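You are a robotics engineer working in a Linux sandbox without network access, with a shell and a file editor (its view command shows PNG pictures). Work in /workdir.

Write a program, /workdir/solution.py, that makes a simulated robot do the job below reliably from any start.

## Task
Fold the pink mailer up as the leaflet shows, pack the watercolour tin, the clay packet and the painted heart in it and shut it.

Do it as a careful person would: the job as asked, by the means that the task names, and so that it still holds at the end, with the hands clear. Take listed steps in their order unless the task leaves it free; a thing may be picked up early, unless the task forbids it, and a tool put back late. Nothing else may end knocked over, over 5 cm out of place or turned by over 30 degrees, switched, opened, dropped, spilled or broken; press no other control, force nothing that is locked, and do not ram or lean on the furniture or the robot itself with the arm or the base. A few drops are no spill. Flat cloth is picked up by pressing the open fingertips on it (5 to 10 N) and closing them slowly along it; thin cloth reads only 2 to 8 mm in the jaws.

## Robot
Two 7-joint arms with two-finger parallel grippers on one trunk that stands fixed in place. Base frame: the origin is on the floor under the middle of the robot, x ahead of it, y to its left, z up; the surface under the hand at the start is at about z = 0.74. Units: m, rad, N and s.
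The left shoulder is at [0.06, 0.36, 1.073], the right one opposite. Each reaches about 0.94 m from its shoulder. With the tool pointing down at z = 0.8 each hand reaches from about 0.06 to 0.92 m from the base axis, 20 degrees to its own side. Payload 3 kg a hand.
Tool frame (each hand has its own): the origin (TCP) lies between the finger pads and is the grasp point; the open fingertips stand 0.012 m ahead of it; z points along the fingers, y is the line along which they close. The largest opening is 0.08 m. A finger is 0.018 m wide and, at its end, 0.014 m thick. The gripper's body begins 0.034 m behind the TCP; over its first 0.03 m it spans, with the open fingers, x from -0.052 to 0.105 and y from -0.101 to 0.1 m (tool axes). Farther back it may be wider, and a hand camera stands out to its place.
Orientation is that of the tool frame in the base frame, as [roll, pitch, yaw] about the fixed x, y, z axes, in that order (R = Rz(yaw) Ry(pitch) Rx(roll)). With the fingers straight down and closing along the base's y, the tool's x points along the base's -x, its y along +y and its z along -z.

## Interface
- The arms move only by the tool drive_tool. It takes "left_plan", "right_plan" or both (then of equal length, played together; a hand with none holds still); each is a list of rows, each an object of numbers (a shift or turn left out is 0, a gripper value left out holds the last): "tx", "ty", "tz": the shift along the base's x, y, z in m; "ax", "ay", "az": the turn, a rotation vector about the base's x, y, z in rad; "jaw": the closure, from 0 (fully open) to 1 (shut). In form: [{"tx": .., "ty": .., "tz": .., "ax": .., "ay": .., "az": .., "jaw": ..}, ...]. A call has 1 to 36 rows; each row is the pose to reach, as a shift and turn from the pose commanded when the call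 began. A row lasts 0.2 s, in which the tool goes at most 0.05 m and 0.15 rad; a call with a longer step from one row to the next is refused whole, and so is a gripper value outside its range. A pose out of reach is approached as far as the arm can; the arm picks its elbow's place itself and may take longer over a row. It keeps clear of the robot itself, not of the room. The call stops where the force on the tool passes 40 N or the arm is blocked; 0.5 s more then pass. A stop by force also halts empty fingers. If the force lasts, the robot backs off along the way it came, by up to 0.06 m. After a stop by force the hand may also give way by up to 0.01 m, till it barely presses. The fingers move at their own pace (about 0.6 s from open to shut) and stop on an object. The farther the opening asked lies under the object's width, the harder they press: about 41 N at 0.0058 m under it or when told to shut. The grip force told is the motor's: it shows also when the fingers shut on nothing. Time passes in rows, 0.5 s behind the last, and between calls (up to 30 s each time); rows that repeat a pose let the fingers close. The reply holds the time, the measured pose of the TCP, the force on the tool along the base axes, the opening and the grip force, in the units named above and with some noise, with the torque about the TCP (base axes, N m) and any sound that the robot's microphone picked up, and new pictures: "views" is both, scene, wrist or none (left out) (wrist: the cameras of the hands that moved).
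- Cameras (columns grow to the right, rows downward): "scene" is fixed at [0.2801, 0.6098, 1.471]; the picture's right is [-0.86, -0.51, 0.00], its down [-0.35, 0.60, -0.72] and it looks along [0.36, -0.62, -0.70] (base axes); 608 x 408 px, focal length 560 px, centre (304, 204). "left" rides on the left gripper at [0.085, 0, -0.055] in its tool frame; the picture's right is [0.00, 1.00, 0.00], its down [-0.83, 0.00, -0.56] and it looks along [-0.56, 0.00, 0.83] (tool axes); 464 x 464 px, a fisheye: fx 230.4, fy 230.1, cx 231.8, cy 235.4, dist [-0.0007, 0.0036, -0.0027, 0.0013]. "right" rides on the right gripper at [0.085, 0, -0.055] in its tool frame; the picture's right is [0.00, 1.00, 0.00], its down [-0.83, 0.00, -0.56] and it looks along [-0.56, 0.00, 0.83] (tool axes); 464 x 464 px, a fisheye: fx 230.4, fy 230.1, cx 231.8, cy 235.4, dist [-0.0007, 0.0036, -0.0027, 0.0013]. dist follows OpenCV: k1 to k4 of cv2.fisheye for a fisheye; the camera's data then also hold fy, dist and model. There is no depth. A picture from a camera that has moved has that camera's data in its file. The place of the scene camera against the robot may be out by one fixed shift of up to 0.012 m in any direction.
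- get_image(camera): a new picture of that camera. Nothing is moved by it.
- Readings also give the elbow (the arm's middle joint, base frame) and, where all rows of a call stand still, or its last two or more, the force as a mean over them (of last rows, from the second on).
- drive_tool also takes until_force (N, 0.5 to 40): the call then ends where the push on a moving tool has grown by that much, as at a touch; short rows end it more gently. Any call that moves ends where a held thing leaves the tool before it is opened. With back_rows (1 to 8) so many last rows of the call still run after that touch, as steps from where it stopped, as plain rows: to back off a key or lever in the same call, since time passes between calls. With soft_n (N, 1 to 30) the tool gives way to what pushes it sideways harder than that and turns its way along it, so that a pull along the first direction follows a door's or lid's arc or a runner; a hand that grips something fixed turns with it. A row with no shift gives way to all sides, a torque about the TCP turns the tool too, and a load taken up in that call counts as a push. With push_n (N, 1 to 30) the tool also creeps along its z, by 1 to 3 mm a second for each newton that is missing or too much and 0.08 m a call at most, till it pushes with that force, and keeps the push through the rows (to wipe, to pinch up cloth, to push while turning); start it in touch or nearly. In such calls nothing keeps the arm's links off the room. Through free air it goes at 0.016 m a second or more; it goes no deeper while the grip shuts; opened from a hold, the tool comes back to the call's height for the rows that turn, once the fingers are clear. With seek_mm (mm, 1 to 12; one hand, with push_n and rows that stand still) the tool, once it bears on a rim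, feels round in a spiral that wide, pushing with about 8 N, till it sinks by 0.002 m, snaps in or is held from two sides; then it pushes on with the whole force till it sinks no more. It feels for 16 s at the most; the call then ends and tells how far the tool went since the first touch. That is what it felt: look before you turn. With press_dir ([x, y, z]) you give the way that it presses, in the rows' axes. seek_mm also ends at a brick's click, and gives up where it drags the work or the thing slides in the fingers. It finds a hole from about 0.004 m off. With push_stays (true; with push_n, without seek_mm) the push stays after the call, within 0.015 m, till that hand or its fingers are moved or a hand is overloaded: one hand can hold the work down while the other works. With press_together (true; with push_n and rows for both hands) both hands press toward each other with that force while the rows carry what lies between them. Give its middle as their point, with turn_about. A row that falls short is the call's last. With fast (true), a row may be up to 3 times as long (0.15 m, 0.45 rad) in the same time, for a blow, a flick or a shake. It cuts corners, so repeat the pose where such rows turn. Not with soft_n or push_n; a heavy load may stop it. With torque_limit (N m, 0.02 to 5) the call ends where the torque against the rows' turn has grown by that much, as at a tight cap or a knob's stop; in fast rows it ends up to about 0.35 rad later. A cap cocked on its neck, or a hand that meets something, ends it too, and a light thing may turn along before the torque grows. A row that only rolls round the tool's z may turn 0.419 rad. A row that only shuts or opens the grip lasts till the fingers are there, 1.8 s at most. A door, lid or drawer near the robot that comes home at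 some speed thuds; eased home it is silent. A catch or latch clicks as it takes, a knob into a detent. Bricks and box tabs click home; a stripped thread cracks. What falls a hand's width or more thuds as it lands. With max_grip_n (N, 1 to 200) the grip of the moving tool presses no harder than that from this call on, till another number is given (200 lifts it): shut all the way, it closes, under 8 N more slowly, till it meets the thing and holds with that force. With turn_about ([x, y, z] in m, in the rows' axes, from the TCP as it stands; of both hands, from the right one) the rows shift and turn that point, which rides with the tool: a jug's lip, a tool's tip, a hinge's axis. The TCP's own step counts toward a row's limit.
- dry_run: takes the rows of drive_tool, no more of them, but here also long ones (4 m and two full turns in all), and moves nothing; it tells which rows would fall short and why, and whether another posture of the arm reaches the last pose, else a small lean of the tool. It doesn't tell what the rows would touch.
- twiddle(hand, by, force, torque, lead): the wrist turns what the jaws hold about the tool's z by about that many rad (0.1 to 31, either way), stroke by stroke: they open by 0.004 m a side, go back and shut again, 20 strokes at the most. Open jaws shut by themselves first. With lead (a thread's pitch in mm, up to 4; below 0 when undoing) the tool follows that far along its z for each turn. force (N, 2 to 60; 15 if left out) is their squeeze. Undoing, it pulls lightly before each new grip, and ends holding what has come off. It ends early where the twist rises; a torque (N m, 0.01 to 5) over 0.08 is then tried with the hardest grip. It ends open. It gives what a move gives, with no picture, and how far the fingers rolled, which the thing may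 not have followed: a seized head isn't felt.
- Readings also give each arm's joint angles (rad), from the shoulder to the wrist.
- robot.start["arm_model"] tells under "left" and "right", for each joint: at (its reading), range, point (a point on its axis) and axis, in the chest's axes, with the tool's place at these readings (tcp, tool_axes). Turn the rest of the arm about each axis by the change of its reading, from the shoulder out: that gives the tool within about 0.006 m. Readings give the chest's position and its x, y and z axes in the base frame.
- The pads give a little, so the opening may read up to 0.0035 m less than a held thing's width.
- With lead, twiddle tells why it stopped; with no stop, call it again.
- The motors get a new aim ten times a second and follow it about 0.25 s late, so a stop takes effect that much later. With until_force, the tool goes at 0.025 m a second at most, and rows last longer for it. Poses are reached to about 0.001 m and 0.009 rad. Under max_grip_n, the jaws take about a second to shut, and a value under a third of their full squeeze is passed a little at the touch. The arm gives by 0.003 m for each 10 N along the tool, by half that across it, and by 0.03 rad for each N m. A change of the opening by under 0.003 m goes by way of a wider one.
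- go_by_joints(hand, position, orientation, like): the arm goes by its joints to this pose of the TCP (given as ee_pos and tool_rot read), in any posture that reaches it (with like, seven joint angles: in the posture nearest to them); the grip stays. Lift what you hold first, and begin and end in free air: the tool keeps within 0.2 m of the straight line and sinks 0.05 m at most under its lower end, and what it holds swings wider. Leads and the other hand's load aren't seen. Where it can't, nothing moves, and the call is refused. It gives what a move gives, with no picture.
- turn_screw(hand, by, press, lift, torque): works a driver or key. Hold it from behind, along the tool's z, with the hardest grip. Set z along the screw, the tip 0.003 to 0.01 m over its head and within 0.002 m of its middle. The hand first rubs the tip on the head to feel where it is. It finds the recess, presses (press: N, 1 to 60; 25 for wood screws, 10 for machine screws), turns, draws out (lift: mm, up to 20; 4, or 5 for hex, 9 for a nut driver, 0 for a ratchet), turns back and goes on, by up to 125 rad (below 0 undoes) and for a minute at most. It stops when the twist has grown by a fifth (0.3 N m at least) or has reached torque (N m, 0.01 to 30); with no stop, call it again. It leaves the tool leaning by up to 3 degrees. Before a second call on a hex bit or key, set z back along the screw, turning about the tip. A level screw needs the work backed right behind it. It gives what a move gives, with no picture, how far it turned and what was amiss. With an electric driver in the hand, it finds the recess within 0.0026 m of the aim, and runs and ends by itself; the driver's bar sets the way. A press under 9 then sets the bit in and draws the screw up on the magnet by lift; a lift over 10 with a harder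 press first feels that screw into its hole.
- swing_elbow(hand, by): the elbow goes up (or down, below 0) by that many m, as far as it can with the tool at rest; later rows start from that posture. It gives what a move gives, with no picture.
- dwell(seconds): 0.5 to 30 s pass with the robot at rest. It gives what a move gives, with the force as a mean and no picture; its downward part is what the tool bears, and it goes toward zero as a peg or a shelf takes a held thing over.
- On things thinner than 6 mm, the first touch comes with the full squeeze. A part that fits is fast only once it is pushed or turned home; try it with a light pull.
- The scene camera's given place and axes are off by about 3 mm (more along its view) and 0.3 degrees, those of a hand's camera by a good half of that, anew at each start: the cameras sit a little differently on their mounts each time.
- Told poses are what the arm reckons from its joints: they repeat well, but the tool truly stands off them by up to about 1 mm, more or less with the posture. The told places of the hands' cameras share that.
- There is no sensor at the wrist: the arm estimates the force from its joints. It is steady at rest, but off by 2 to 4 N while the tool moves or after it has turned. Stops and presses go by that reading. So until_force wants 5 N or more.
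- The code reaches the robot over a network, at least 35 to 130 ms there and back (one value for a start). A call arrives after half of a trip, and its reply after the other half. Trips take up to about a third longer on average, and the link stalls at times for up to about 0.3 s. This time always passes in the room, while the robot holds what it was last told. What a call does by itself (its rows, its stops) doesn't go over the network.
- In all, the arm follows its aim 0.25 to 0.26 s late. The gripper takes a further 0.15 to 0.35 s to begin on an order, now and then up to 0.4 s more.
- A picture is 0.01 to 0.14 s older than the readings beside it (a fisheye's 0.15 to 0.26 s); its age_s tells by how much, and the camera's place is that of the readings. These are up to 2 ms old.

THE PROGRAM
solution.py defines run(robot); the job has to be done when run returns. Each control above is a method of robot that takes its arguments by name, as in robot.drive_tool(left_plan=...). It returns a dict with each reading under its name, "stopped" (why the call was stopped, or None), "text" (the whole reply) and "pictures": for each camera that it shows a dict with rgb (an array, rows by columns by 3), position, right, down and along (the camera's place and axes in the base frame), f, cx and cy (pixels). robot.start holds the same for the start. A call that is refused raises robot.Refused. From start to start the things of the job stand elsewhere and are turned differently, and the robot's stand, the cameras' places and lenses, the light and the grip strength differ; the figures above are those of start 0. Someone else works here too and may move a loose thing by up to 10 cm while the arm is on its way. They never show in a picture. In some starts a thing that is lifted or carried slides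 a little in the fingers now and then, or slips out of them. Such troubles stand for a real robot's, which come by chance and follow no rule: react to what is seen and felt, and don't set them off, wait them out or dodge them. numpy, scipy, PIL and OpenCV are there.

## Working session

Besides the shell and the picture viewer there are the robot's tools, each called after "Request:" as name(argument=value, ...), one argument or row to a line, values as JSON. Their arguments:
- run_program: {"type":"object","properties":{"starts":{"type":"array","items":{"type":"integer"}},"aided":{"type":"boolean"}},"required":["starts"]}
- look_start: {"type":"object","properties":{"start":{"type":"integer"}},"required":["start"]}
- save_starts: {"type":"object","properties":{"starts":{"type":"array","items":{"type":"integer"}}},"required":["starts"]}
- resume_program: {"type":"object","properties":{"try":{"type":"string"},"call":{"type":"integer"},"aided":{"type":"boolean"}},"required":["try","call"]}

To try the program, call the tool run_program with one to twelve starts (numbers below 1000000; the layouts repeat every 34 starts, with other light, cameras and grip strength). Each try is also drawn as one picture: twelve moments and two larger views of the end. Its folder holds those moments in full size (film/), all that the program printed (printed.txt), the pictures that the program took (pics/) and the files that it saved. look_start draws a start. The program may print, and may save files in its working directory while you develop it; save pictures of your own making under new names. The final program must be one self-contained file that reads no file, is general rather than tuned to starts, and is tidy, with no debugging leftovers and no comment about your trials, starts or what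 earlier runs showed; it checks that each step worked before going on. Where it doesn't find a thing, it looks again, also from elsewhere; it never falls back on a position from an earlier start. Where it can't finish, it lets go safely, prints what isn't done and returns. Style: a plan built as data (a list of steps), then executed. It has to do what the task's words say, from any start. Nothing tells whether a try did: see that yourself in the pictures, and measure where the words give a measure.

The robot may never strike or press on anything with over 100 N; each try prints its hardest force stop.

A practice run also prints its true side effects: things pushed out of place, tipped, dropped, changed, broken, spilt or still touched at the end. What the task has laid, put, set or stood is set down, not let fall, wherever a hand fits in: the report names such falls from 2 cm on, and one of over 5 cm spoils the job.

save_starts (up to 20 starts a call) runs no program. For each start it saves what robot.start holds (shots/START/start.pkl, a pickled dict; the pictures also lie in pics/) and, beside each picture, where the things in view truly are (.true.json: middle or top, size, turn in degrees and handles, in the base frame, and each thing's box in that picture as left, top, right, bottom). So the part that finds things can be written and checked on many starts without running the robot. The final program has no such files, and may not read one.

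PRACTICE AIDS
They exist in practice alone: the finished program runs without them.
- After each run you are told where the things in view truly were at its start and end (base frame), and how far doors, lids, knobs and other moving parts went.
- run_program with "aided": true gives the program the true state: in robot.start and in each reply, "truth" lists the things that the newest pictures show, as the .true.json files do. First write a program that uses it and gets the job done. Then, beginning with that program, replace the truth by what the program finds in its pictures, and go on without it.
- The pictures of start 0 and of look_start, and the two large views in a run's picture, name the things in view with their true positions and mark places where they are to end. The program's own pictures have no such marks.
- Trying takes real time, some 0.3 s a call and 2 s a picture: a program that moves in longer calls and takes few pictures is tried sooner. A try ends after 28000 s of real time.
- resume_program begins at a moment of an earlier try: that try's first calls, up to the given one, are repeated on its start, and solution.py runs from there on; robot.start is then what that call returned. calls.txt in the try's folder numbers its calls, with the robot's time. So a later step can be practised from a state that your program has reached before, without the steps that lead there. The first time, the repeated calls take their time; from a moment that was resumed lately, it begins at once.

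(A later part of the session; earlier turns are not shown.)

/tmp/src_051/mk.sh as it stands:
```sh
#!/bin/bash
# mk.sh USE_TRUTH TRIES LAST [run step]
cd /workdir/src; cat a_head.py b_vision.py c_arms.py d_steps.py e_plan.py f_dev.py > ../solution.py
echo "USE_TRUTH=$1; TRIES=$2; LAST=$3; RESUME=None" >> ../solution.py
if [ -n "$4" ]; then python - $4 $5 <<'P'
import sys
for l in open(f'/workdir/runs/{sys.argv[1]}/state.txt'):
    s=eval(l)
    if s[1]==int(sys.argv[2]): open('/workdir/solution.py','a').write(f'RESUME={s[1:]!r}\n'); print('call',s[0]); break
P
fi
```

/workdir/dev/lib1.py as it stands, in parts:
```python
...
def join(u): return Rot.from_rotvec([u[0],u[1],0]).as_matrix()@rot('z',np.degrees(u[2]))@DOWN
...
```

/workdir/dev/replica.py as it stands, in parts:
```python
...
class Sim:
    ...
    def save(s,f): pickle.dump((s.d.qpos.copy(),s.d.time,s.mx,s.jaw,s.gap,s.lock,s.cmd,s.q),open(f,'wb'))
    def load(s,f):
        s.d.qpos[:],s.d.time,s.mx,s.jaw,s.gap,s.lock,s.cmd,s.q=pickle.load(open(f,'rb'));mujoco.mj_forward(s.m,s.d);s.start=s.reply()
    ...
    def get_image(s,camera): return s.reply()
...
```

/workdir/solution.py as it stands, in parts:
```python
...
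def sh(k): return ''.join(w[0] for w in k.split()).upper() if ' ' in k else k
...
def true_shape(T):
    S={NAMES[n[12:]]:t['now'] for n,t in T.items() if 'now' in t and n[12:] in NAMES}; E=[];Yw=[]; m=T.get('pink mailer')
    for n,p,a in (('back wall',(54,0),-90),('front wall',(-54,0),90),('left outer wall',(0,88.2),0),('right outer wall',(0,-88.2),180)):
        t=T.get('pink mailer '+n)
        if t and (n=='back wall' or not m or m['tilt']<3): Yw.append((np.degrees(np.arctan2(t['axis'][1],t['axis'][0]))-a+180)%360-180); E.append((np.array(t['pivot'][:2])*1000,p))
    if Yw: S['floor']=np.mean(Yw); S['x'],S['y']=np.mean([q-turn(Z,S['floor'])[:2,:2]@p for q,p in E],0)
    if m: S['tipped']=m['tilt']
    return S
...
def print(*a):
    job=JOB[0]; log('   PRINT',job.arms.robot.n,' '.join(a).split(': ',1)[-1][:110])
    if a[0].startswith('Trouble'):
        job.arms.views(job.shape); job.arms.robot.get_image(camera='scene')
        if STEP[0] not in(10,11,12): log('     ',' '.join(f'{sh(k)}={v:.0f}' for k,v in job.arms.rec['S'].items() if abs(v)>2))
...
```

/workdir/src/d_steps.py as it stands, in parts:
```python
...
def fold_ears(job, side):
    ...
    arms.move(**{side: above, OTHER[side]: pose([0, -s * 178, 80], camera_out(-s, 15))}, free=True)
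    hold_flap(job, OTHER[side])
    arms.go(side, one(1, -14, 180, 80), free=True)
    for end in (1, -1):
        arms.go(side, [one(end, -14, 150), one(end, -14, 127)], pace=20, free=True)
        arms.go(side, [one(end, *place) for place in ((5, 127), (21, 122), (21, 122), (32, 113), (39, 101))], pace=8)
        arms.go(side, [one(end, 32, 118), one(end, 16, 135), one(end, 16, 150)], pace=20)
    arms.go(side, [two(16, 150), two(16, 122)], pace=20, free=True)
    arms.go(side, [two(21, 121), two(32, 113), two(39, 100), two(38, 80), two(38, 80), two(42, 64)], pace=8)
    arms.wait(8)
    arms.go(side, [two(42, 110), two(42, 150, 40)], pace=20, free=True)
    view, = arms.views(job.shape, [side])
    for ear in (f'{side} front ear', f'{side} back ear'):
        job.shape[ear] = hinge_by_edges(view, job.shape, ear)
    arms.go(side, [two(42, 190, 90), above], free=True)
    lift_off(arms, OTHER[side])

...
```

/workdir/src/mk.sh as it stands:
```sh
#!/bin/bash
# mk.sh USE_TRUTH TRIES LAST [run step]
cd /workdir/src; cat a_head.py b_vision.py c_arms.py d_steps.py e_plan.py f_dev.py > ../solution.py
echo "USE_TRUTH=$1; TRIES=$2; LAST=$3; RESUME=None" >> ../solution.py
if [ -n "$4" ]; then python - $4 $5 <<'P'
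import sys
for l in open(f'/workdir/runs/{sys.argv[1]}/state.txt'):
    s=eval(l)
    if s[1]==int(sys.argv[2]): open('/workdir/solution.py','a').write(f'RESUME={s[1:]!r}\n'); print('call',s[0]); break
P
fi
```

```bash
cd /workdir && cat src/a_head.py src/c_arms.py src/e_plan.py src/f_dev.py
```

```text
"""Folds the pink mailer, packs the three gifts in it and shuts it.

Lengths are mm and angles degrees. Room coordinates are the base frame's, with z counted from the table top.
Mailer coordinates have their origin under the middle of its floor, x toward its lid and y to the left.
"""
import re

import cv2
import numpy as np
from scipy.spatial.transform import Rotation

TABLE = np.array([0.0, 0.0, 740.0])
SIDE = {'left': 1, 'right': -1}
OTHER = {'left': 'right', 'right': 'left'}


class Trouble(Exception):
    """A step did not work."""


def require(condition, complaint):
    if not condition:
        raise Trouble(complaint)


def sind(a):
    return np.sin(np.radians(a))


def cosd(a):
    return np.cos(np.radians(a))


def turn(axis, angle):
    return cv2.Rodrigues(np.radians(angle) * np.array(axis, float))[0]


X, Y, Z = np.eye(3)


# ---------------------------------------------------------------- moving

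DOWN = np.diag([-1.0, 1.0, -1.0])
TIP = np.array([0, 0, 12.0])
FLANK = 8.7 * X  # from a fingertip's middle to its side toward the camera
FINGER = 14.0  # a fingertip's thickness
OPEN = 80.0
UPPER_ARM_TWIST = 0.6  # rad
STIFFNESS = 2.6  # N for each mm that a pressing hand is held back


def attitude(yaw=0, lean=0, toward=0):
    """Fingers down and, at yaw 0, the camera on the robot's side; then the wrist leans toward an azimuth."""
    return turn([-sind(toward), cosd(toward), 0], lean) @ turn(Z, yaw) @ DOWN


def camera_out(s, lean):
    """Jaws along x, the wrist leaning to its own side, the camera on that side too."""
    return attitude(-90 * s, lean, 90 * s)


def camera_in(s, lean):
    return attitude(90 * s, lean, 90 * s)


def pose(point, R, opening=None, at=TIP):
    """The hand's pose that puts its point `at` on `point`."""
    return np.array(point, float) - R @ at, R, opening


def both(way):
    return {side: way(s) for side, s in SIDE.items()}


def lean_and_yaw(side, R):
    """Splits an attitude so that steps between two attitudes turn the wrist the way it can go."""
    up = -R[:, 2]
    slant = np.hypot(up[0], up[1]) + 1e-12
    lean = np.array([-up[1], up[0], 0]) / slant * np.degrees(np.arctan2(slant, up[2]))
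    spin = turn(lean, -1) @ R @ DOWN
    middle = -22 * SIDE[side]
    return lean + Z * ((np.degrees(np.arctan2(spin[1, 0], spin[0, 0])) - middle + 180) % 360 - 180 + middle)


class Arms:
    """Drives both hands through poses given in a frame that lies on the table."""

    def __init__(self, robot):
        self.robot = robot
        self.reply = robot.dwell(seconds=0.5)
        self.origin, self.axes = np.zeros(3), np.eye(3)
        self.aim = {side: self.measured(side) for side in SIDE}
        self.clicks = 0
        self.way_back = None  # while the right hand carries a gift: the poses that set it down again

    def measured(self, side):
        return (np.array(self.reply[f'{side}_ee_pos']) * 1000 - TABLE,
                Rotation.from_euler('xyz', self.reply[f'{side}_tool_rot']).as_matrix())

    def local(self, point):
        return self.axes.T @ (point - self.origin)

    def in_room(self, way):
        return [(self.origin + self.axes @ place, self.axes @ R, opening) for place, R, opening in way]

    def tip(self, side, at=TIP):
        place, R = self.measured(side)
        return self.local(place + R @ at)

    def force(self, side):
        return self.axes.T @ self.reply[f'{side}_force']

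    def gap(self, side):
        return self.reply[f'{side}_finger_gap'] * 1000

    def shifted(self, side, shift=(0, 0, 0), opening=None):
        place, R = self.aim[side]
        return self.local(place) + shift, self.axes.T @ R, opening

    def wait(self, seconds):
        self.reply = self.robot.dwell(seconds=seconds)

    def rows_along(self, ways, pace):
        """Cuts ways through the room into rows of at most `pace` mm; both hands pass their nth poses together."""
        rows = {side: [] for side in ways}
        last = {side: (self.aim[side][0], lean_and_yaw(side, self.aim[side][1])) for side in ways}
        for k in range(max(map(len, ways.values()))):
            goals = {}
            for side, way in ways.items():
                place, R, opening = way[min(k, len(way) - 1)]
                goals[side] = (place, lean_and_yaw(side, R), opening)
            count = 1 + int(max(max(np.linalg.norm(goal[0] - last[side][0]) / pace,
                                    np.linalg.norm(goal[1] - last[side][1]) / 7.5) for side, goal in goals.items()))
            for side, goal in goals.items():
                for place, angles in zip(*(np.linspace(a, b, count + 1)[1:] for a, b in zip(last[side], goal))):
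                    rows[side].append((place, turn(angles * [1, 1, 0], 1) @ attitude(angles[2]), goal[2]))
                last[side] = goal[:2]
        return rows

    def as_plan(self, side, rows):
        start, start_R = self.aim[side]
        plan = []
        for place, R, opening in rows:
            change = [*(place - start) / 1000, *Rotation.from_matrix(R @ start_R.T).as_rotvec()]
            plan.append(dict(zip(('tx', 'ty', 'tz', 'ax', 'ay', 'az'), map(float, change))))
            if opening is not None:
                plan[-1]['jaw'] = float(np.clip(1 - opening / OPEN, 0, 1))
        return plan

    def drive(self, rows, may_stop, options):
        """Makes one call and tells how many rows are dealt with; card that gives way in the jaws is no reason to stop."""
        self.reply = self.robot.drive_tool(**{f'{side}_plan': self.as_plan(side, rows[side]) for side in rows}, **options)
        self.clicks += self.reply['text'].count('click')
        self.aim.update({side: rows[side][-1][:2] for side in rows})
        stop = self.reply['stopped'] or 'a pose was out of reach' * ('out of reach' in self.reply['text'])
        if stop:
            self.aim = {side: self.measured(side) for side in SIDE}
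            slack = re.search(r'row (\d+).*left the tool', self.reply['text'])
            if slack and not self.way_back:
                return int(slack[1])
            require(may_stop and not slack, stop)
        return max(map(len, rows.values()))

    def move(self, left=None, right=None, pace=45, free=False, may_stop=False, **options):
        """Takes a pose or a list of poses for each hand; `free`: they end in free air; `may_stop`: a stop by force is no fault."""
        ways = {side: self.in_room(way if isinstance(way, list) else [way]) for side, way in zip(SIDE, (left, right)) if way}
        while any(ways.values()):
            rows = self.rows_along(ways, pace)
            done = self.drive({side: rows[side][:36] for side in ways}, may_stop or 'until_force' in options, options)
            ways = {side: rows[side][done:] for side in ways}
        if free:
            self.aim.update({side: self.measured(side) for side in ways})

    def go(self, side, way, **options):
        self.move(**{side: way}, **options)

    def untwist(self, side):
        """Brings an arm whose shoulder has wound itself up back to its plain posture; the hand stays."""
        joints = [float(q) for q in self.reply[f'{side}_joint angles']]
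        twist = joints[2] - UPPER_ARM_TWIST
        if abs(twist) > 0.25:
            self.reply = self.robot.go_by_joints(
                hand=side, position=list(self.reply[f'{side}_ee_pos']), orientation=list(self.reply[f'{side}_tool_rot']),
                like=[joints[0] + twist, joints[1], UPPER_ARM_TWIST, *joints[3:]])
            self.aim[side] = self.measured(side)

    def put_back(self):
        """Sets a gift that is still in the hand down where it was taken."""
        way, self.way_back = self.way_back, None
        self.wait(1)
        if way and self.gap('right') > 12:
            self.go('right', [self.shifted('right', Z * max(0, 90 - self.tip('right')[2])), *way], pace=25)

    def withdraw(self, side):
        """Opens the hand and draws it out along its fingers and up."""
        opening = min(OPEN, self.gap(side) + 14)
        back = -self.shifted(side)[1][:, 2]
        rise = Z * max(0, 170 - self.tip(side)[2] - 70 * back[2])
        self.go(side, [self.shifted(side, shift, opening) for shift in [0 * Z] * 4 + [10 * back, 70 * back, 70 * back + rise]],
                pace=15, free=True, max_grip_n=200)

    def balls(self):
        """Spheres that roughly fill the hands and forearms."""
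        for side in SIDE:
            place, R = self.measured(side)
            parts = [((0, s * (self.gap(side) / 2 + y), z), r)
                     for s in (1, -1) for y, z, r in ((7, 4, 15), (12, -14, 16), (15, -30, 18))]
            parts += [((0, y, z), 27) for y in range(-84, 85, 12) for z in (-54, -90)]
            parts += [((92, 0, -65), 27), ((55, 0, -82), 20), ((-40, 0, -62), 28)]
            yield from ((place + R @ centre, radius) for centre, radius in parts)
            wrist, elbow = place - 220 * R[:, 2], np.array(self.reply[f'{side}_elbow']) * 1000 - TABLE
            yield place - 140 * R[:, 2], 58
            yield from ((centre, 85) for centre in np.linspace(wrist, elbow, 7))

    def views(self, shape, sides=tuple(SIDE)):
        self.wait(0.5)
        return [View(side, self.robot.get_image(camera=side)['pictures'][side], shape, self.balls()) for side in sides]


class Job:
    """What is known of the work so far."""

    def __init__(self, robot):
        self.arms = Arms(robot)
        self.shape = dict(FLAT)
        self.table_edge = None
        self.gifts = {}
        self.lifted = set()
        self.contents = {}

    def believe(self, shape):
        self.shape = shape
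        self.arms.origin, self.arms.axes = np.array([shape['x'], shape['y'], 0]), turn(Z, shape['floor'])

    def stand_back(self, height=190, yaw=90):
        self.arms.move(**both(lambda s: pose([-20, s * 230, height], attitude(-yaw * s, 20, 90 * s), OPEN)), free=True)
        for side in SIDE:
            self.arms.untwist(side)

    def fit(self, views, expected):
        """Finds the mailer in the views, given the angles that are expected to have changed."""
        guess = {**self.shape, **expected}
        changed = {**dict.fromkeys(expected, 12), 'x': 8, 'y': 8, 'floor': 4}
        spread = {**dict.fromkeys(['back', 'front', 'lid', 'tuck', 'left wing', 'right wing'], 3), **changed}
        shape, agreement = refine(views, search(views, guess, changed), spread)
        if agreement < 0.75:
            moved = guess
            for _ in range(2):
                moved = search(views, moved, {'x': 22, 'y': 22, 'floor': 7})
            others = [guess, search(views, guess, {**changed, 'back': 4}), search(views, moved, changed)]
            shape, agreement = max([(shape, agreement)] + [refine(views, other, spread) for other in others], key=lambda f: f[1])
        if agreement > 0.5:
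            self.believe(shape)
        return agreement

    def look(self, expected=None):
        """Takes both hands to the sides and finds the mailer, from other places if need be."""
        for height, yaw in ((190, 90), (260, 45), (300, 110)):
            self.stand_back(height, yaw)
            if self.fit(self.arms.views(self.shape), expected or {}) > 0.5:
                return
        raise Trouble('the mailer is not to be seen as it should be')

    def let_go(self):
        for action, arguments in ((self.arms.put_back, ()), *((self.arms.withdraw, (side,)) for side in SIDE)):
            try:
                action(*arguments)
            except (Trouble, self.arms.robot.Refused) as trouble:
                print(f'Trouble while letting go: {trouble}')


# ---------------------------------------------------------------- the plan

def square(*names):
    return dict.fromkeys(names, (75, 90, 105))


def side_done(side):
    return {**square(*(f'{side} {part}' for part in ('outer', 'top', 'inner', 'front ear', 'back ear'))), **square('front', 'back')}


# What is done, the function that does it and its arguments, and the hinge angles (least, usual, most) that it must leave.
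PLAN = [
    ('find the blank and the gifts', survey, (), None),
    ("slide the blank to the table's edge", slide_to_edge, (), None),
    ('start the front and back creases', start_creases, (), {'back': (12, 24, 60), 'tipped': (-9, 12, 45), 'front': (25, 42, 90)}),
    ('raise the front wall', raise_front, (), {'front': (68, 82, 100), 'tipped': (-9, 12, 45)}),
    ('raise the back wall', raise_back, (), {'back': (68, 78, 100), 'tipped': (-9, 0, 9)}),
    ('fold the left ears in', fold_ears, ('left',), {'left front ear': (50, None, 105), 'left back ear': (50, None, 105)}),
    ('fold the right ears in', fold_ears, ('right',), {'right front ear': (50, None, 105), 'right back ear': (50, None, 105)}),
    ('fold and lock the right wall', fold_side, ('right',), side_done('right')),
    ('fold and lock the left wall', fold_side, ('left',), side_done('left')),
    ('bring the box within reach of both hands', bring_within_reach, (), None),
    ('pack the watercolour tin', pack, ('tin', 10, [24]), {}),
    ('pack the clay packet', pack, ('clay', 10, [-22, 4, -20, -41]), {}),
    ('pack the painted heart', pack, ('heart', 0, [0]), {}),
    ('fold the tuck flap', fold_tuck, (), {'tuck': (66, 78, 105)}),
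    ('fold the left wing', fold_wing, ('left',), {'left wing': (58, 76, 105)}),
    ('fold the right wing', fold_wing, ('right',), {'right wing': (58, 76, 105)}),
    ('lower the wings into the box', lower_lid, (), {'lid': (26, 35, 65), **square('back', 'left wing', 'right wing')}),
    ('tuck the lid in', shut_lid, (), {'lid': (82, 90, 120), **square('tuck')}),
]
ATTEMPTS = 4


def faults(job, result):
    return [f'the {name} panel stands at {job.shape[name]:.0f} degrees'
            for name, (least, _, most) in result.items() if not least <= job.shape[name] <= most]


def carry_out(job, action, arguments, result):
    action(job, *arguments)
    if result is not None:
        job.look({name: usual for name, (_, usual, _) in result.items() if usual is not None})
        require(not faults(job, result), ', '.join(faults(job, result)))


def achieve(job, aim, action, arguments, result):
    """Carries one step out; after trouble it lets go, looks afresh and, unless the step turns out done, tries again."""
    for attempt in range(ATTEMPTS):
        try:
            if attempt and action is not survey:
                job.look({name: job.shape[name] for name in result or {}})
                if result and not faults(job, result) and action is not shut_lid:  # only touch tells that the lid is home
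                    return True
            carry_out(job, action, arguments, result)
            return True
        except (Trouble, job.arms.robot.Refused) as trouble:
            print(f'Trouble while trying to {aim}: {trouble}')
            job.let_go()
    return False


def execute(job, plan):
    for index, step in enumerate(plan):
        if not achieve(job, *step):
            print('Not done:', '; '.join(aim for aim, *_ in plan[index:]))
            return
    print('The mailer is folded, packed and shut.')


def run(robot):
    execute(Job(robot), PLAN)
import pickle, os, json, builtins, time, traceback
np.set_printoptions(precision=1, suppress=True, linewidth=200)
def log(*a):
    with open('log.txt','a') as f: builtins.print(*a,file=f)
NAMES={'back wall':'back','front wall':'front','lid':'lid','tuck flap':'tuck'}
for _s in SIDE:
    for a,b in (('outer wall','outer'),('wall top','top'),('inner wall','inner'),('front ear','front ear'),('back ear','back ear'),('lid wing','wing')): NAMES[f'{_s} {a}']=f'{_s} {b}'
def sh(k): return ''.join(w[0] for w in k.split()).upper() if ' ' in k else k
SEEN={}
class Tap:
    def __init__(s,r): s.r=r; s.T={}; s.n=0; s.Refused=r.Refused; s.start=r.start
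    def __getattr__(s,name):
        def call(**k):
            o=getattr(s.r,name)(**k); s.n+=1
            if name=='get_image':
                s.T.update({t['name']:t for t in o.get('truth',[])})
                for t in o.get('truth',[]):
                    if t['name'] in('pink mailer','watercolour tin','clay packet','painted heart','gift board'):
                        c=np.array(t['centre'])*1000; b=SEEN.get(t['name'],c); SEEN[t['name']]=c
                        if 12<np.linalg.norm((c-b)[:2])<(125 if 'mailer' not in t['name'] else 999) and not('mailer' in t['name'] and STEP[0] in(1,9)) and not('tin' in t['name'] and STEP[0]==11) and c[2]-b[2]>-50 and STEP[0]<13: log('   MOVED',s.n,t['name'],c-b)
            else:
                s.T={}
                fr=[f for f in traceback.extract_stack() if f.name not in('call','move','go','wait','drive')][-1]
                with open('q.txt','a') as f: f.write(f"{s.n} {fr.name}:{fr.lineno} t={o['clock']} "+' | '.join(f"{np.round(np.array(o[h+'_ee_pos'])*1000-TABLE,1)} F{np.round(o[h+'_force']).astype(int)} g{o[h+'_finger_gap']*1000:.1f}" for h in SIDE)+' Q '+json.dumps([list(map(float,o[h+'_joint angles'])) for h in SIDE])+'\n')
                extra=[l for l in o['text'].split('\n') if l and not l.startswith(('left_','right_','chest','clock','left joints allow','right joints allow','stops so far'))]
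                if extra and name!='dwell': log('   !!',s.n,fr.name,fr.lineno,str(extra)[:230])
            return o
        return call
def true_shape(T):
    S={NAMES[n[12:]]:t['now'] for n,t in T.items() if 'now' in t and n[12:] in NAMES}; E=[];Yw=[]; m=T.get('pink mailer')
    for n,p,a in (('back wall',(54,0),-90),('front wall',(-54,0),90),('left outer wall',(0,88.2),0),('right outer wall',(0,-88.2),180)):
        t=T.get('pink mailer '+n)
        if t and (n=='back wall' or not m or m['tilt']<3): Yw.append((np.degrees(np.arctan2(t['axis'][1],t['axis'][0]))-a+180)%360-180); E.append((np.array(t['pivot'][:2])*1000,p))
    if Yw: S['floor']=np.mean(Yw); S['x'],S['y']=np.mean([q-turn(Z,S['floor'])[:2,:2]@p for q,p in E],0)
    if m: S['tipped']=m['tilt']
    return S
_views=Arms.views
def views(self,shape,sides=tuple(SIDE)):
    V=_views(self,shape,sides); fr=traceback.extract_stack()[-2].name
    self.rec=dict(n=self.robot.n,fn=fr,step=STEP[0],pics={v.side:v.picture for v in V},balls=list(self.balls()),shape=dict(shape),T=self.robot.T,S=true_shape(self.robot.T))
    pickle.dump(self.rec,open(f'v{self.robot.n:03d}.pkl','wb')); return V
Arms.views=views
_fit=Job.fit
def fit(self,V,expected):
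    r=self.arms.rec; r['expected']=expected; pickle.dump(r,open(f"v{r['n']:03d}.pkl",'wb')); t0=time.time()
    q=_fit(self,V,expected); S=r['S']; e=self.shape
    log(f"   fit q={q:.2f} {time.time()-t0:.0f}s",' '.join(f"{sh(k)}={e[k]:.1f}"+(f"({e[k]-S[k]:+.1f})" if k in S else '') for k in('x','y','floor')),' '.join(f"{sh(k)}={e[k]:.0f}"+(f"/{S[k]:.0f}" if k in S else '') for k in ['tipped',*PANELS] if k!='floor' and (k in expected or abs(e[k]-S.get(k,e[k]))>(3 if ' ' not in k else 9))))
    if USE_TRUTH and 'x' in S: self.believe({**e,**expected,**S}); return 1
    return q
Job.fit=fit
_fg=find_gift
def find_gift(view,name,*a):
    r=_fg(view,name,*a); t=[t for n,t in JOB[0].arms.robot.T.items() if name in n.split()]
    if a[-1]!=20: log(f'   {name}={r[0]:.2f}',*[f"e{np.linalg.norm(np.array(r[1:3])-np.array(t['centre'][:2])*1000):.0f}"+(' @%.0f,%.0f,%.0f'%tuple(JOB[0].arms.local(np.array(t['centre'])*1000-TABLE)) if a[-1]==70 else '')+(f" tilt{t['tilt']}" if t['tilt']>2 else '') for t in t])
    return r
find_gift=find_gift
STEP=[0];JOB=[0]
_bc=box_contents
def box_contents(*a):
    r=_bc(*a); log('   box',*[f'{k}:{v[0]:.0f}..{v[1]:.0f}' for k,v in r.items()],*['@%.0f,%.0f,%.0f'%tuple(JOB[0].arms.local(np.array(t['centre'])*1000-TABLE)) for n,t in JOB[0].arms.robot.T.items() if n in('watercolour tin','clay packet','painted heart')[STEP[0]-10:STEP[0]-9]]); return r
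_mg=match_gift
def match_gift(v,n,c,top,*a):
    r=_mg(v,n,c,top,*a)
    if top>50: log(f'   held {r[0][0]:.2f} {r[0][1]-c[0]:.0f}')
    return r
def print(*a):
    job=JOB[0]; log('   PRINT',job.arms.robot.n,' '.join(a).split(': ',1)[-1][:110])
    if a[0].startswith('Trouble'):
        job.arms.views(job.shape); job.arms.robot.get_image(camera='scene')
        if STEP[0] not in(10,11,12): log('     ',' '.join(f'{sh(k)}={v:.0f}' for k,v in job.arms.rec['S'].items() if abs(v)>2))
_ach=achieve
def achieve(job,aim,*a):
    i=STEP[0]=[p[0] for p in PLAN].index(aim); n=job.arms.robot.n; log(f'{i} {aim} call={n} t={job.arms.reply["clock"]}')
    with open('state.txt','a') as f: f.write(repr((n,i,{k:float(v) for k,v in job.shape.items()},job.table_edge and float(job.table_edge),{k:list(map(float,v)) for k,v in job.gifts.items()}))+'\n')
    return _ach(job,aim,*a)
def run(robot):
    job=JOB[0]=Job(Tap(robot)); first=0
    if RESUME:
        first,shape,job.table_edge,job.gifts=RESUME; job.gifts={k:np.array(v) for k,v in job.gifts.items()}; job.believe(shape)
    PRE(job)
    execute(job,PLAN[first:LAST+1]); log('END',job.arms.reply['clock'])
def PRE(job): pass
```

```bash
cd /workdir && sed -n 295,330p src/d_steps.py; ls runs/069_start175; cat runs/069_start175/log.txt | cut -c1-260 | tail -40; cat dev/pre_lock2.py
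```

```text
    def behind_lid(x, z):
        return pose([x, s * 50, z], camera_out(s, 25), OPEN, TIP + s * OPEN / 2 * Y)

    raise_side(job, side)
    if job.shape[f'{other} outer'] > 80:
        lock_side(arms, side)
        release_front_wall(arms, other)
        return
    release_front_wall(arms, other)
    arms.go(other, [behind_lid(-30, 250), behind_lid(150, 250), behind_lid(150, 192)], free=True)
    arms.go(other, [behind_lid(120, 192), behind_lid(80, 203), behind_lid(48, 205)], pace=8)
    lock_side(arms, side)
    arms.go(other, [arms.shifted(other, shift) for shift in ([30, 0, 0], [30, 0, 60], [-80, s * 150, 60])], pace=25, free=True)


def release_front_wall(arms, side):
    s = SIDE[side]
    arms.go(side, [on_front_wall(s, 87, opening) for opening in (10, 20, 30, 36, 36)] + [on_front_wall(s, 84, 36, 110)],
            pace=25, free=True)


# ---------------------------------------------------------------- packing

PAD_RANGE = 50  # how far from the box's middle the pads of an upright hand can go


def bring_within_reach(job):
    """Pushes the box to the right if it stands too far over for the right arm."""
    arms = job.arms
    farthest = min(215, RIGHT_SHOULDER[1] + np.sqrt(728 ** 2 - (job.shape['x'] - RIGHT_SHOULDER[0]) ** 2))
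    if job.shape['y'] > farthest:
        def beside(y, z=25):
            return pose([0, y, z], camera_in(1, 55), 70, TIP + FLANK)

        end = 90 - (job.shape['y'] - farthest + 20)
calls.txt
film
film.png
log.txt
pics
printed.txt
q.txt
solution.py
state.txt
v005.pkl
v011.pkl
v016.pkl
v020.pkl
v024.pkl
v032.pkl
v054.pkl
v068.pkl
v082.pkl
v100.pkl
v106.pkl
v124.pkl
v130.pkl
v162.pkl
v177.pkl
v186.pkl
v201.pkl
v210.pkl
v225.pkl
v233.pkl
v247.pkl
0 find the blank and the gifts call=1 t=1.1
   tin=0.89 e5
   heart=0.95 e6
1 slide the blank to the table's edge call=20 t=21.3
   fit q=0.91 0s x=608.9(+0.5) y=108.0(+1.2) floor=2.0(+0.3) 
   fit q=0.99 0s x=564.7(-0.3) y=119.2(+1.2) floor=0.1(+0.1) 
2 start the front and back creases call=32 t=44.7
   fit q=0.80 1s x=565.3(+0.3) y=118.7(+1.7) floor=1.4(+0.2) tipped=0/0 front=42 back=24
3 raise the front wall call=54 t=87.5
   fit q=0.93 0s x=567.7 y=117.5 floor=0.6 tipped=25/25 front=84/83
4 raise the back wall call=68 t=121.8
   fit q=0.92 0s x=567.5(+0.4) y=118.5(+2.3) floor=0.8(+0.2) tipped=-0/0 back=77
5 fold the left ears in call=82 t=161.3
   fit q=0.91 0s x=567.3(+0.2) y=117.2(+1.0) floor=0.5(-0.1) 
6 fold the right ears in call=106 t=209.5
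   fit q=0.90 0s x=569.2(+0.9) y=118.0(+1.8) floor=1.1(-0.0) 
7 fold and lock the right wall call=130 t=258.2
   !! 149 lock_side 904 ['heard: click, click']
   fit q=0.96 1s x=572.2(+0.7) y=118.8(+0.8) floor=2.4(+0.1) front=84 back=89 RFE=88/89 RBE=88 RO=88/90 RT=91/91 RI=90/89
8 fold and lock the left wall call=162 t=334.6
   !! 174 lock_side 894 ['stopped in row 2 (left hand): the force on the tool passed its limit at 42 N (the readings are from after the stop); the commanded pose is now the measured one']
   PRINT 174 stopped in row 2 (left hand): the force on the tool passed its limit at 42 N (the readings are from after the 
      RFE=89 LFE=76 LT=119 LBE=75 RT=90 LO=26 front=87 RI=90 RO=90 x=576 y=108
   fit q=0.78 1s x=574.3(-1.2) y=112.1(+2.1) floor=1.3(+0.2) front=88 back=80 LFE=72/72 LBE=-1 LO=31/15 LT=1/69 LI=0/-0
   !! 198 lock_side 894 ['stopped in row 3 (left hand): the force on the tool passed its limit at 41 N (the readings are from after the stop); the commanded pose is now the measured one']
   PRINT 198 stopped in row 3 (left hand): the force on the tool passed its limit at 41 N (the readings are from after the 
      LFE=74 LBE=74 RT=90 front=88 RI=90 LO=20 LT=121 RO=90 RBE=89 RFE=89 x=578 y=102
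   fit q=0.81 1s x=576.5(-1.0) y=105.2(+1.7) floor=0.3(+0.3) front=88 back=80 LFE=73/72 LBE=-1 LO=31/15 LT=2/72 LI=0/-0
   !! 222 lock_side 894 ['stopped in row 2 (left hand): the force on the tool passed its limit at 46 N (the readings are from after the stop); the commanded pose is now the measured one']
   PRINT 222 stopped in row 2 (left hand): the force on the tool passed its limit at 46 N (the readings are from after the 
      LFE=75 LBE=75 front=88 RT=90 RI=90 LO=22 LT=121 RO=90 RBE=89 RFE=89 x=580 y=96
   fit q=0.89 1s x=578.7(-1.3) y=97.9(+1.4) floor=-0.8(+0.3) front=88 back=81 LFE=73/72 LBE=-1 LO=29/15 LT=3/75 LI=1/-0
   !! 244 raise_side 861 ['stopped in row 2 (left hand): the force on the tool passed its limit at 40 N (the readings are from after the stop); the commanded pose is now the measured one']
   PRINT 244 stopped in row 2 (left hand): the force on the tool passed its limit at 40 N (the readings are from after the 
      LFE=74 RT=90 front=87 LBE=75 RI=90 LT=121 LO=22 RO=90 RBE=89 RFE=89 floor=-2 x=582 y=89
   PRINT 251 fold and lock the left wall; bring the box within reach of both hands; pack the watercolour tin; pack the clay
END 516.0
def PRE(job):
    arms=job.arms; side='right'; s=-1
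    T={}
    for c in ('left','right','scene'): T.update({t['name']:t for t in arms.robot.get_image(camera=c)['truth']})
    S=true_shape(T); log({k:round(float(v),1) for k,v in S.items()})
    p,R=arms.measured('left'); p0,R0,_=pose([48, 50, 205], camera_out(1, 25), OPEN, TIP + OPEN / 2 * Y)
    A=R@R0.T; yaw=np.degrees(np.arctan2(A[1,0],A[0,0])); o=p-turn(Z,yaw)@p0; log('from left',o,yaw)
    pr,R=arms.measured('right'); p1,R0,_=inner_finger(s, 48, 81, 45, 62, face=0)
    A=R@R0.T; yaw2=np.degrees(np.arctan2(A[1,0],A[0,0])); o2=pr-turn(Z,yaw2)@p1; log('from right',o2,yaw2)
    job.believe({**job.shape,**S,'x':(o[0]+o2[0])/2,'y':(o[1]+o2[1])/2,'floor':(yaw+yaw2)/2})
    def st(tag):
        T={}
        for c in ('right',): T.update({t['name']:t for t in arms.robot.get_image(camera=c)['truth']})
        S=true_shape(T)
        log(tag,arms.robot.n,'clicks',arms.clicks,'gap',round(arms.gap(side),1),arms.force(side),arms.tip(side),' '.join(f'{sh(k)}={v:.1f}' for k,v in sorted(S.items()) if sh(k) in('RO','RT','RI','RFE','RBE','front','back','y','tipped')))
    st('start')
    EXP(arms,side,st)
    raise SystemExit
```

```bash
cd /workdir && awk '$1>=158 && $1<=176' runs/069_start175/q.txt | sed 's/ Q .*//' ; cat runs/069_start175/state.txt | cut -c1-30
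```

```text
158 untwist:534 t=332.1 [544.8 351.6 201. ] F[-2 -3 -1] g80.0 | [ 553.6 -116.1  201.3] F[ 4 -4 -1] g79.6
159 untwist:534 t=333.5 [545.  351.1 201. ] F[-1 -3 -2] g80.0 | [ 554.  -116.6  201.5] F[ 2 -5  0] g79.6
160 views:568 t=334.6 [545.  351.3 201. ] F[-1 -3 -2] g80.0 | [ 553.9 -116.4  201.4] F[ 2 -5  0] g79.6
163 raise_side:848 t=338.9 [562.8 352.2 141.1] F[ 0 -2  2] g0.0 | [508.   56.7 122.1] F[ 2 -6  2] g35.6
164 raise_side:849 t=342.1 [554.3 365.4  71.2] F[2 0 0] g0.0 | [515.5  55.9  56.2] F[ 2 -4  1] g35.6
165 raise_side:850 t=343.9 [554.  365.3  71.1] F[3 1 1] g0.0 | [515.2  56.8  57.3] F[ 2 -4  0] g2.8
166 raise_side:852 t=347.1 [553.8 364.7  23. ] F[ 3 -1  2] g0.0 | [517.9  49.5  63.7] F[ 2 -4  0] g2.8
167 raise_side:854 t=348.4 [554.7 337.   22.5] F[3 0 1] g0.0 | [518.   49.6  63.8] F[ 2 -4 -1] g2.8
168 raise_side:855 t=349.8 [554.6 337.1  22.5] F[3 0 0] g0.0 | [517.6  56.   57.6] F[ 3 -7  3] g2.8
169 raise_side:856 t=352.6 [558.6 250.4 109.5] F[2 1 3] g0.0 | [517.5  56.7  57.4] F[ 4 -6  2] g2.8
170 raise_side:857 t=357.2 [553.7 351.5  68. ] F[ 0 -2  2] g0.0 | [517.2  56.8  57.4] F[ 3 -5  4] g2.8
171 raise_side:858 t=360.4 [558.5 252.6  72.6] F[0 3 2] g74.0 | [517.2  56.2  57.4] F[ 1 -5  4] g2.8
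172 raise_side:860 t=362.8 [562.2 217.2  81.6] F[ 0 13 12] g58.3 | [518.2  52.6  57.4] F[  0 -14   3] g2.8
173 raise_side:861 t=364.4 [564.6 212.   78.7] F[-3 25 28] g62.6 | [519.   49.5  58.2] F[ -1 -20   5] g2.8
174 lock_side:894 t=365.3 [565.1 212.   77.4] F[1 2 2] g65.9 | [519.8  47.9  57.6] F[ 0 -7  1] g2.8
175 views:568 t=366.4 [565.5 212.7  77.3] F[0 3 2] g63.1 | [519.6  48.4  57.9] F[-1 -8  2] g2.8
(1, 0, {'x': 0.0, 'y': 0.0, 't
(20, 1, {'x': 607.966922225857
(32, 2, {'x': 564.711803244875
(54, 3, {'x': 565.329893644243
(68, 4, {'x': 567.707487796132
(82, 5, {'x': 567.533215722646
(106, 6, {'x': 567.27466608930
(130, 7, {'x': 569.16217185200
(162, 8, {'x': 572.23174016484
```

```bash
cd /workdir && src/mk.sh 0 1 8 069_start175 8 && cat >> solution.py <<'E'

def PRE(job):
    arms=job.arms
    T={}
    for c in ('left','right','scene'): T.update({t['name']:t for t in arms.robot.get_image(camera=c)['truth']})
    S=true_shape(T); builtins.print(' '.join(f'{sh(k)}={v:.1f}' for k,v in sorted(S.items())))
    raise SystemExit
E
```

```text
call 162
```

Request:
resume_program(
  try="069_start175",
  call=169,
  aided=true,
)

```text
start 175: the program ran to its end; ended at 354 s after 4 calls; force stops 0; side effects: gift box front is still touched; gift box left inner is still touched; picture: runs/070_start175/film.png
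truly, at the start (base frame, m): pink mailer middle [0.608, 0.107, 0.741], turned -88.0 degrees; watercolour tin middle [0.735, -0.303, 0.754], turned -81.0 degrees; pink mailer inside top [0.612, 0.107, 0.743], turned -88.0 degrees; clay packet middle [0.65, -0.31, 0.754], turned -90.0 degrees; painted heart middle [0.565, -0.317, 0.754], turned -75.0 degrees; gift board middle [0.65, -0.31, 0.743], turned -85.0 degrees; pink mailer left back ear middle [0.689, 0.218, 0.741], turned to 0.0 degrees (shut 90.0, open 0.0); flower centre middle [0.597, -0.585, 0.747], turned 0.0 degrees; flower centre middle [0.543, -0.585, 0.747], turned 0.0 degrees; pink mailer back wall middle [0.694, 0.109, 0.741], turned to -0.0 degrees (shut 90.0, open 0.0); pink mailer left outer wall middle [0.605, 0.227, 0.741], turned to -0.0 degrees (shut 90.0, open 0.0); flower centre middle [0.651, -0.585, 0.747], turned 0.0 degrees; pink mailer left wall top middle [0.604, 0.262, 0.741], turned to 0.0 degrees (shut 90.0, open 0.0); pink mailer left lid wing middle [0.775, 0.212, 0.741], turned to 0.0 degrees (shut 90.0, open 0.0); tallest stem middle [0.655, -0.658, 0.827], turned -90.0 degrees; short stem middle [0.547, -0.658, 0.807], turned -90.0 degrees
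truly, at the end (base frame, m): pink mailer middle [0.574, 0.118, 0.741], turned -88.0 degrees; watercolour tin middle [0.735, -0.303, 0.754], turned -81.0 degrees; pink mailer inside top [0.578, 0.118, 0.743], turned -88.0 degrees; pink mailer right front ear middle [0.545, 0.032, 0.773], turned to 89.4 degrees (shut 90.0, open 0.0); pink mailer left inner wall middle [0.569, 0.254, 0.805], turned to 10.7 degrees (shut 90.0, open 0.0); pink mailer right wall top middle [0.577, 0.033, 0.805], turned to 90.0 degrees (shut 90.0, open 0.0); pink mailer front wall middle [0.518, 0.116, 0.773], turned to 85.6 degrees (shut 90.0, open 0.0); pink mailer right inner wall middle [0.577, 0.037, 0.774], turned to 89.4 degrees (shut 90.0, open 0.0); pink mailer right outer wall middle [0.577, 0.029, 0.773], turned to 89.5 degrees (shut 90.0, open 0.0); pink mailer left wall top middle [0.568, 0.263, 0.772], turned to 69.8 degrees (shut 90.0, open 0.0); pink mailer left lid wing middle [0.633, 0.221, 0.857], turned to 0.1 degrees (shut 90.0, open 0.0); pink mailer left front ear middle [0.537, 0.208, 0.773], turned to 73.7 degrees (shut 90.0, open 0.0); pink mailer left outer wall middle [0.569, 0.235, 0.755], turned to 25.6 degrees (shut 90.0, open 0.0); pink mailer left back ear middle [0.604, 0.211, 0.773], turned to 73.0 degrees (shut 90.0, open 0.0); pink mailer right back ear middle [0.61, 0.034, 0.773], turned to 89.4 degrees (shut 90.0, open 0.0); pink mailer back wall middle [0.631, 0.12, 0.773], turned to 85.2 degrees (shut 90.0, open 0.0)
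truly, parts that move: pink mailer left back ear turns from 90 (shut) to 0 (open) degrees: 0 at the start, -1.4 to 122.7 on the way, 73 at the end; pink mailer back wall turns from 90 (shut) to 0 (open) degrees: -0 at the start, -0 to 91.2 on the way, 85.2 at the end; pink mailer left outer wall turns from 90 (shut) to 0 (open) degrees: -0 at the start, -0.2 to 25.7 on the way, 25.6 at the end; pink mailer left wall top turns from 90 (shut) to 0 (open) degrees: 0 at the start, -0.5 to 69.8 on the way, 69.8 at the end; pink mailer left lid wing turns from 90 (shut) to 0 (open) degrees: 0 at the start, 0 to 0.1 on the way, 0.1 at the end; pink mailer lid turns from 90 (shut) to 0 (open) degrees: -0 at the start, -0 to 10.4 on the way, 1.2 at the end; pink mailer left inner wall turns from 90 (shut) to 0 (open) degrees: 0 at the start, 0 to 10.7 on the way, 10.7 at the end; pink mailer left front ear turns from 90 (shut) to 0 (open) degrees: -0 at the start, -6.7 to 123.2 on the way, 73.7 at the end
back=85.2 floor=2.3 front=85.6 LBE=73.0 LFE=73.7 LI=10.7 LO=25.6 LT=69.8 LW=0.1 RBE=89.4 RFE=89.4 RI=89.4 RO=89.5 RT=90.0 tipped=0.0 x=573.8 y=118.0
```

```bash
cd /workdir && ls runs/070_start175/pics runs/070_start175/film && python -c "
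from PIL import Image
import glob
f=sorted(glob.glob('runs/070_start175/pics/*.png'))[-3:]
ims=[Image.open(x) for x in f]
W=sum(i.width for i in ims); M=Image.new('RGB',(W,464)); x=0
for i in ims: M.paste(i,(x,0)); x+=i.width
M.save('dev/m.png'); print(f)"
```

```text
runs/070_start175/film:
00_0s.png
01_20s.png
02_49s.png
03_68s.png
04_86s.png
05_119s.png
06_149s.png
07_188s.png
08_222s.png
09_262s.png
10_328s.png
11_354s.png

runs/070_start175/pics:
207_left.json
207_left.png
208_right.json
208_right.png
209_scene.json
209_scene.png
['runs/070_start175/pics/207_left.png', 'runs/070_start175/pics/208_right.png', 'runs/070_start175/pics/209_scene.png']
```

View /workdir/dev/m.png

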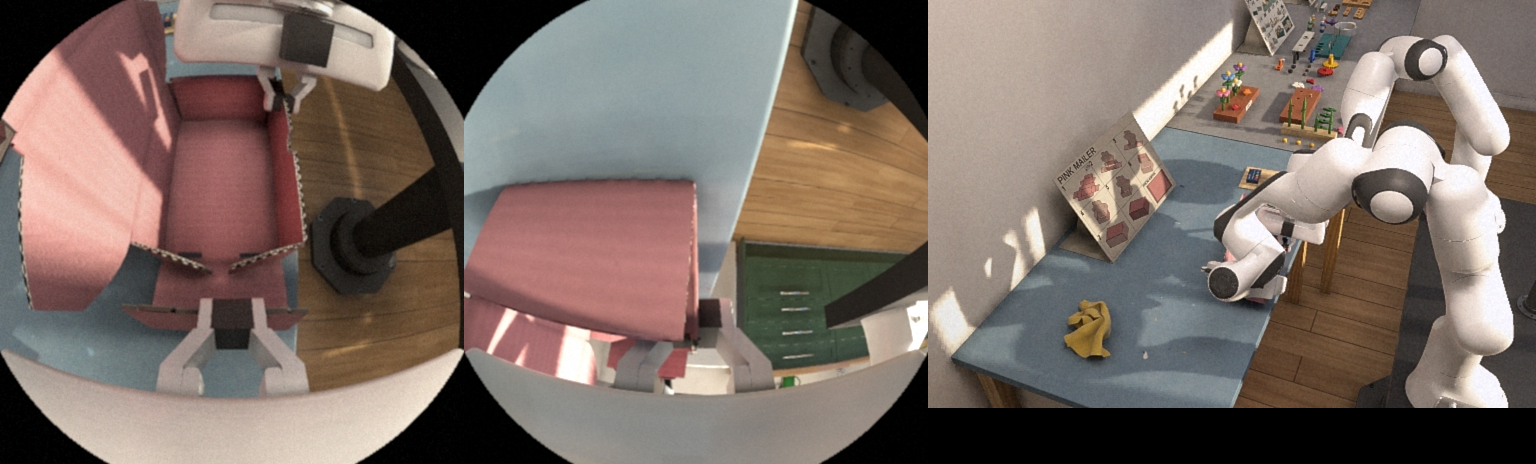

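```bash
cd /workdir && cat > dev/ears.py <<'E'
import pickle,glob,sys,os
for d in sorted(glob.glob('runs/0[5-9]*')):
    if not os.path.exists(d+'/state.txt'): continue
    if len(sys.argv)>1 and not d[5:].startswith(sys.argv[1]): continue
    st={eval(l)[1]:eval(l)[0] for l in open(d+'/state.txt')}
    out=[]
    for k,names in ((7,('right front ear','right back ear')),(8,('left front ear','left back ear'))):
        f=f'{d}/v{st.get(k,0):03d}.pkl'
        if os.path.exists(f):
            r=pickle.load(open(f,'rb')); S=r['S']; out.append(' '.join(f"{S.get(n,float('nan')):.1f}/{r['shape'][n]:.0f}" for n in names)+f" f{S.get('front',0):.0f} b{S.get('back',0):.0f}")
    if out: print(d[5:],' | '.join(out))
E
python dev/ears.py | tail -50
```

```text
050_start124 nan/78 nan/72 f0 b0
051_start107 75.1/78 72.9/72 f0 b0
051_start123 76.0/78 73.1/75 f0 b0 | 75.8/75 73.6/72 f0 b0
051_start124 76.8/81 73.6/72 f0 b0 | 77.7/78 71.5/69 f0 b0
051_start127 73.8/75 73.2/75 f0 b0 | 75.7/75 73.8/75 f0 b0
051_start128 76.7/78 73.2/72 f0 b0 | 75.9/75 73.3/69 f0 b0
051_start129 76.0/78 74.5/75 f0 b0 | 75.8/75 72.4/69 f0 b0
051_start130 75.6/78 74.0/75 f0 b0 | 75.1/75 73.2/75 f0 b0
051_start131 76.5/78 73.3/72 f0 b0 | 75.7/75 72.8/72 f0 b0
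051_start132 75.8/75 75.0/72 f0 b0 | 73.7/72 73.3/72 f0 b0
051_start133 76.3/75 74.1/72 f0 b0 | 74.6/75 73.8/75 f0 b0
051_start134 76.0/78 73.5/72 f0 b0 | 75.3/75 74.4/75 f0 b0
051_start135 76.4/75 75.2/72 f0 b0 | 74.5/75 70.3/69 f0 b0
055_start107 74.9/78 73.3/72 f0 b0
058_start129 76.0/78 75.6/75 f0 b0 | 74.0/72 72.0/69 f0 b0
058_start136 77.0/78 71.9/72 f0 b0 | 76.9/75 75.1/72 f0 b0
058_start137 76.1/78 73.3/72 f0 b0 | 75.0/75 73.9/75 f0 b0
058_start138 76.0/81 73.5/75 f0 b0 | 75.4/75 72.2/72 f0 b0
058_start139 77.1/78 76.5/75 f0 b0 | 74.3/75 70.7/69 f0 b0
058_start140 77.3/78 74.5/72 f0 b0 | 74.0/75 73.5/72 f0 b0
058_start141 76.8/81 72.2/72 f0 b0 | 74.6/78 73.2/72 f0 b0
058_start142 77.7/78 75.8/72 f0 b0 | 74.7/75 72.3/72 f0 b0
058_start143 76.2/75 75.7/72 f0 b0 | 74.0/75 71.9/72 f0 b0
058_start144 75.2/75 73.0/72 f0 b0 | 76.3/78 74.0/72 f0 b0
058_start145 76.8/75 74.7/72 f0 b0 | 75.3/72 73.5/72 f0 b0
058_start146 74.5/75 74.3/72 f0 b0 | 75.4/72 74.9/72 f0 b0
069_start129 72.8/75 72.8/72 f0 b0 | 75.0/72 73.7/72 f0 b0
069_start157 76.2/78 73.4/75 f0 b0 | 76.4/78 73.5/75 f0 b0
069_start171 75.5/78 73.6/75 f0 b0 | 76.4/75 73.7/72 f0 b0
069_start175 77.2/81 73.7/72 f0 b0 | 71.9/72 71.5/72 f0 b0
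```

```bash
cd /workdir && sed -i 's/two(38, 80), two(38, 80), two(42, 64)\], pace=8)/two(38, 80), two(38, 80), two(42, 64), two(42, 58)], pace=8)/' src/d_steps.py && src/mk.sh 0 1 8 069_start175 5
```

```text
call 82
```

Request:
resume_program(
  try="069_start175",
  call=82,
  aided=true,
)

```text
start 175: the program ran to its end; ended at 412 s after 111 calls; force stops 0; side effects: none; picture: runs/071_start175/film.png
truly, at the start (base frame, m): pink mailer middle [0.608, 0.107, 0.741], turned -88.0 degrees; watercolour tin middle [0.735, -0.303, 0.754], turned -81.0 degrees; pink mailer inside top [0.612, 0.107, 0.743], turned -88.0 degrees; clay packet middle [0.65, -0.31, 0.754], turned -90.0 degrees; painted heart middle [0.565, -0.317, 0.754], turned -75.0 degrees; gift board middle [0.65, -0.31, 0.743], turned -85.0 degrees; pink mailer left back ear middle [0.689, 0.218, 0.741], turned to 0.0 degrees (shut 90.0, open 0.0); flower centre middle [0.597, -0.585, 0.747], turned 0.0 degrees; flower centre middle [0.543, -0.585, 0.747], turned 0.0 degrees; pink mailer back wall middle [0.694, 0.109, 0.741], turned to -0.0 degrees (shut 90.0, open 0.0); pink mailer left outer wall middle [0.605, 0.227, 0.741], turned to -0.0 degrees (shut 90.0, open 0.0); flower centre middle [0.651, -0.585, 0.747], turned 0.0 degrees; pink mailer left wall top middle [0.604, 0.262, 0.741], turned to 0.0 degrees (shut 90.0, open 0.0); pink mailer left lid wing middle [0.775, 0.212, 0.741], turned to 0.0 degrees (shut 90.0, open 0.0); tallest stem middle [0.655, -0.658, 0.827], turned -90.0 degrees; short stem middle [0.547, -0.658, 0.807], turned -90.0 degrees
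truly, at the end (base frame, m): pink mailer middle [0.574, 0.117, 0.741], turned -89.0 degrees; watercolour tin middle [0.735, -0.303, 0.754], turned -81.0 degrees; clay packet middle [0.65, -0.31, 0.754], turned -90.0 degrees; painted heart middle [0.565, -0.317, 0.754], turned -75.0 degrees; pink mailer right lid wing middle [0.64, 0.018, 0.857], turned to 0.1 degrees (shut 90.0, open 0.0); pink mailer left lid wing middle [0.636, 0.218, 0.857], turned to 0.1 degrees (shut 90.0, open 0.0); pink mailer right wall top middle [0.575, 0.032, 0.805], turned to 89.5 degrees (shut 90.0, open 0.0); pink mailer left wall top middle [0.572, 0.202, 0.805], turned to 90.1 degrees (shut 90.0, open 0.0); pink mailer right outer wall middle [0.575, 0.028, 0.773], turned to 89.5 degrees (shut 90.0, open 0.0); pink mailer right front ear middle [0.543, 0.031, 0.773], turned to 89.4 degrees (shut 90.0, open 0.0); pink mailer left outer wall middle [0.572, 0.205, 0.773], turned to 89.5 degrees (shut 90.0, open 0.0); pink mailer left front ear middle [0.54, 0.201, 0.773], turned to 89.4 degrees (shut 90.0, open 0.0); pink mailer right inner wall middle [0.575, 0.036, 0.774], turned to 89.8 degrees (shut 90.0, open 0.0); pink mailer left inner wall middle [0.572, 0.198, 0.774], turned to 89.2 degrees (shut 90.0, open 0.0); pink mailer right back ear middle [0.608, 0.032, 0.774], turned to 89.4 degrees (shut 90.0, open 0.0); pink mailer left back ear middle [0.605, 0.203, 0.774], turned to 89.4 degrees (shut 90.0, open 0.0)
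truly, parts that move: pink mailer left back ear turns from 90 (shut) to 0 (open) degrees: 0 at the start, -1.4 to 126.4 on the way, 89.4 at the end; pink mailer back wall turns from 90 (shut) to 0 (open) degrees: -0 at the start, -0 to 91.3 on the way, 84.6 at the end; pink mailer left outer wall turns from 90 (shut) to 0 (open) degrees: -0 at the start, -0.2 to 90.4 on the way, 89.5 at the end; pink mailer left wall top turns from 90 (shut) to 0 (open) degrees: 0 at the start, -0.5 to 94 on the way, 90.1 at the end; pink mailer left lid wing turns from 90 (shut) to 0 (open) degrees: 0 at the start, 0 to 0.1 on the way, 0.1 at the end; pink mailer lid turns from 90 (shut) to 0 (open) degrees: -0 at the start, -0 to 10.4 on the way, 0.9 at the end; pink mailer left inner wall turns from 90 (shut) to 0 (open) degrees: 0 at the start, 0 to 108.1 on the way, 89.2 at the end; pink mailer left front ear turns from 90 (shut) to 0 (open) degrees: -0 at the start, -6.7 to 133.4 on the way, 89.4 at the end
```

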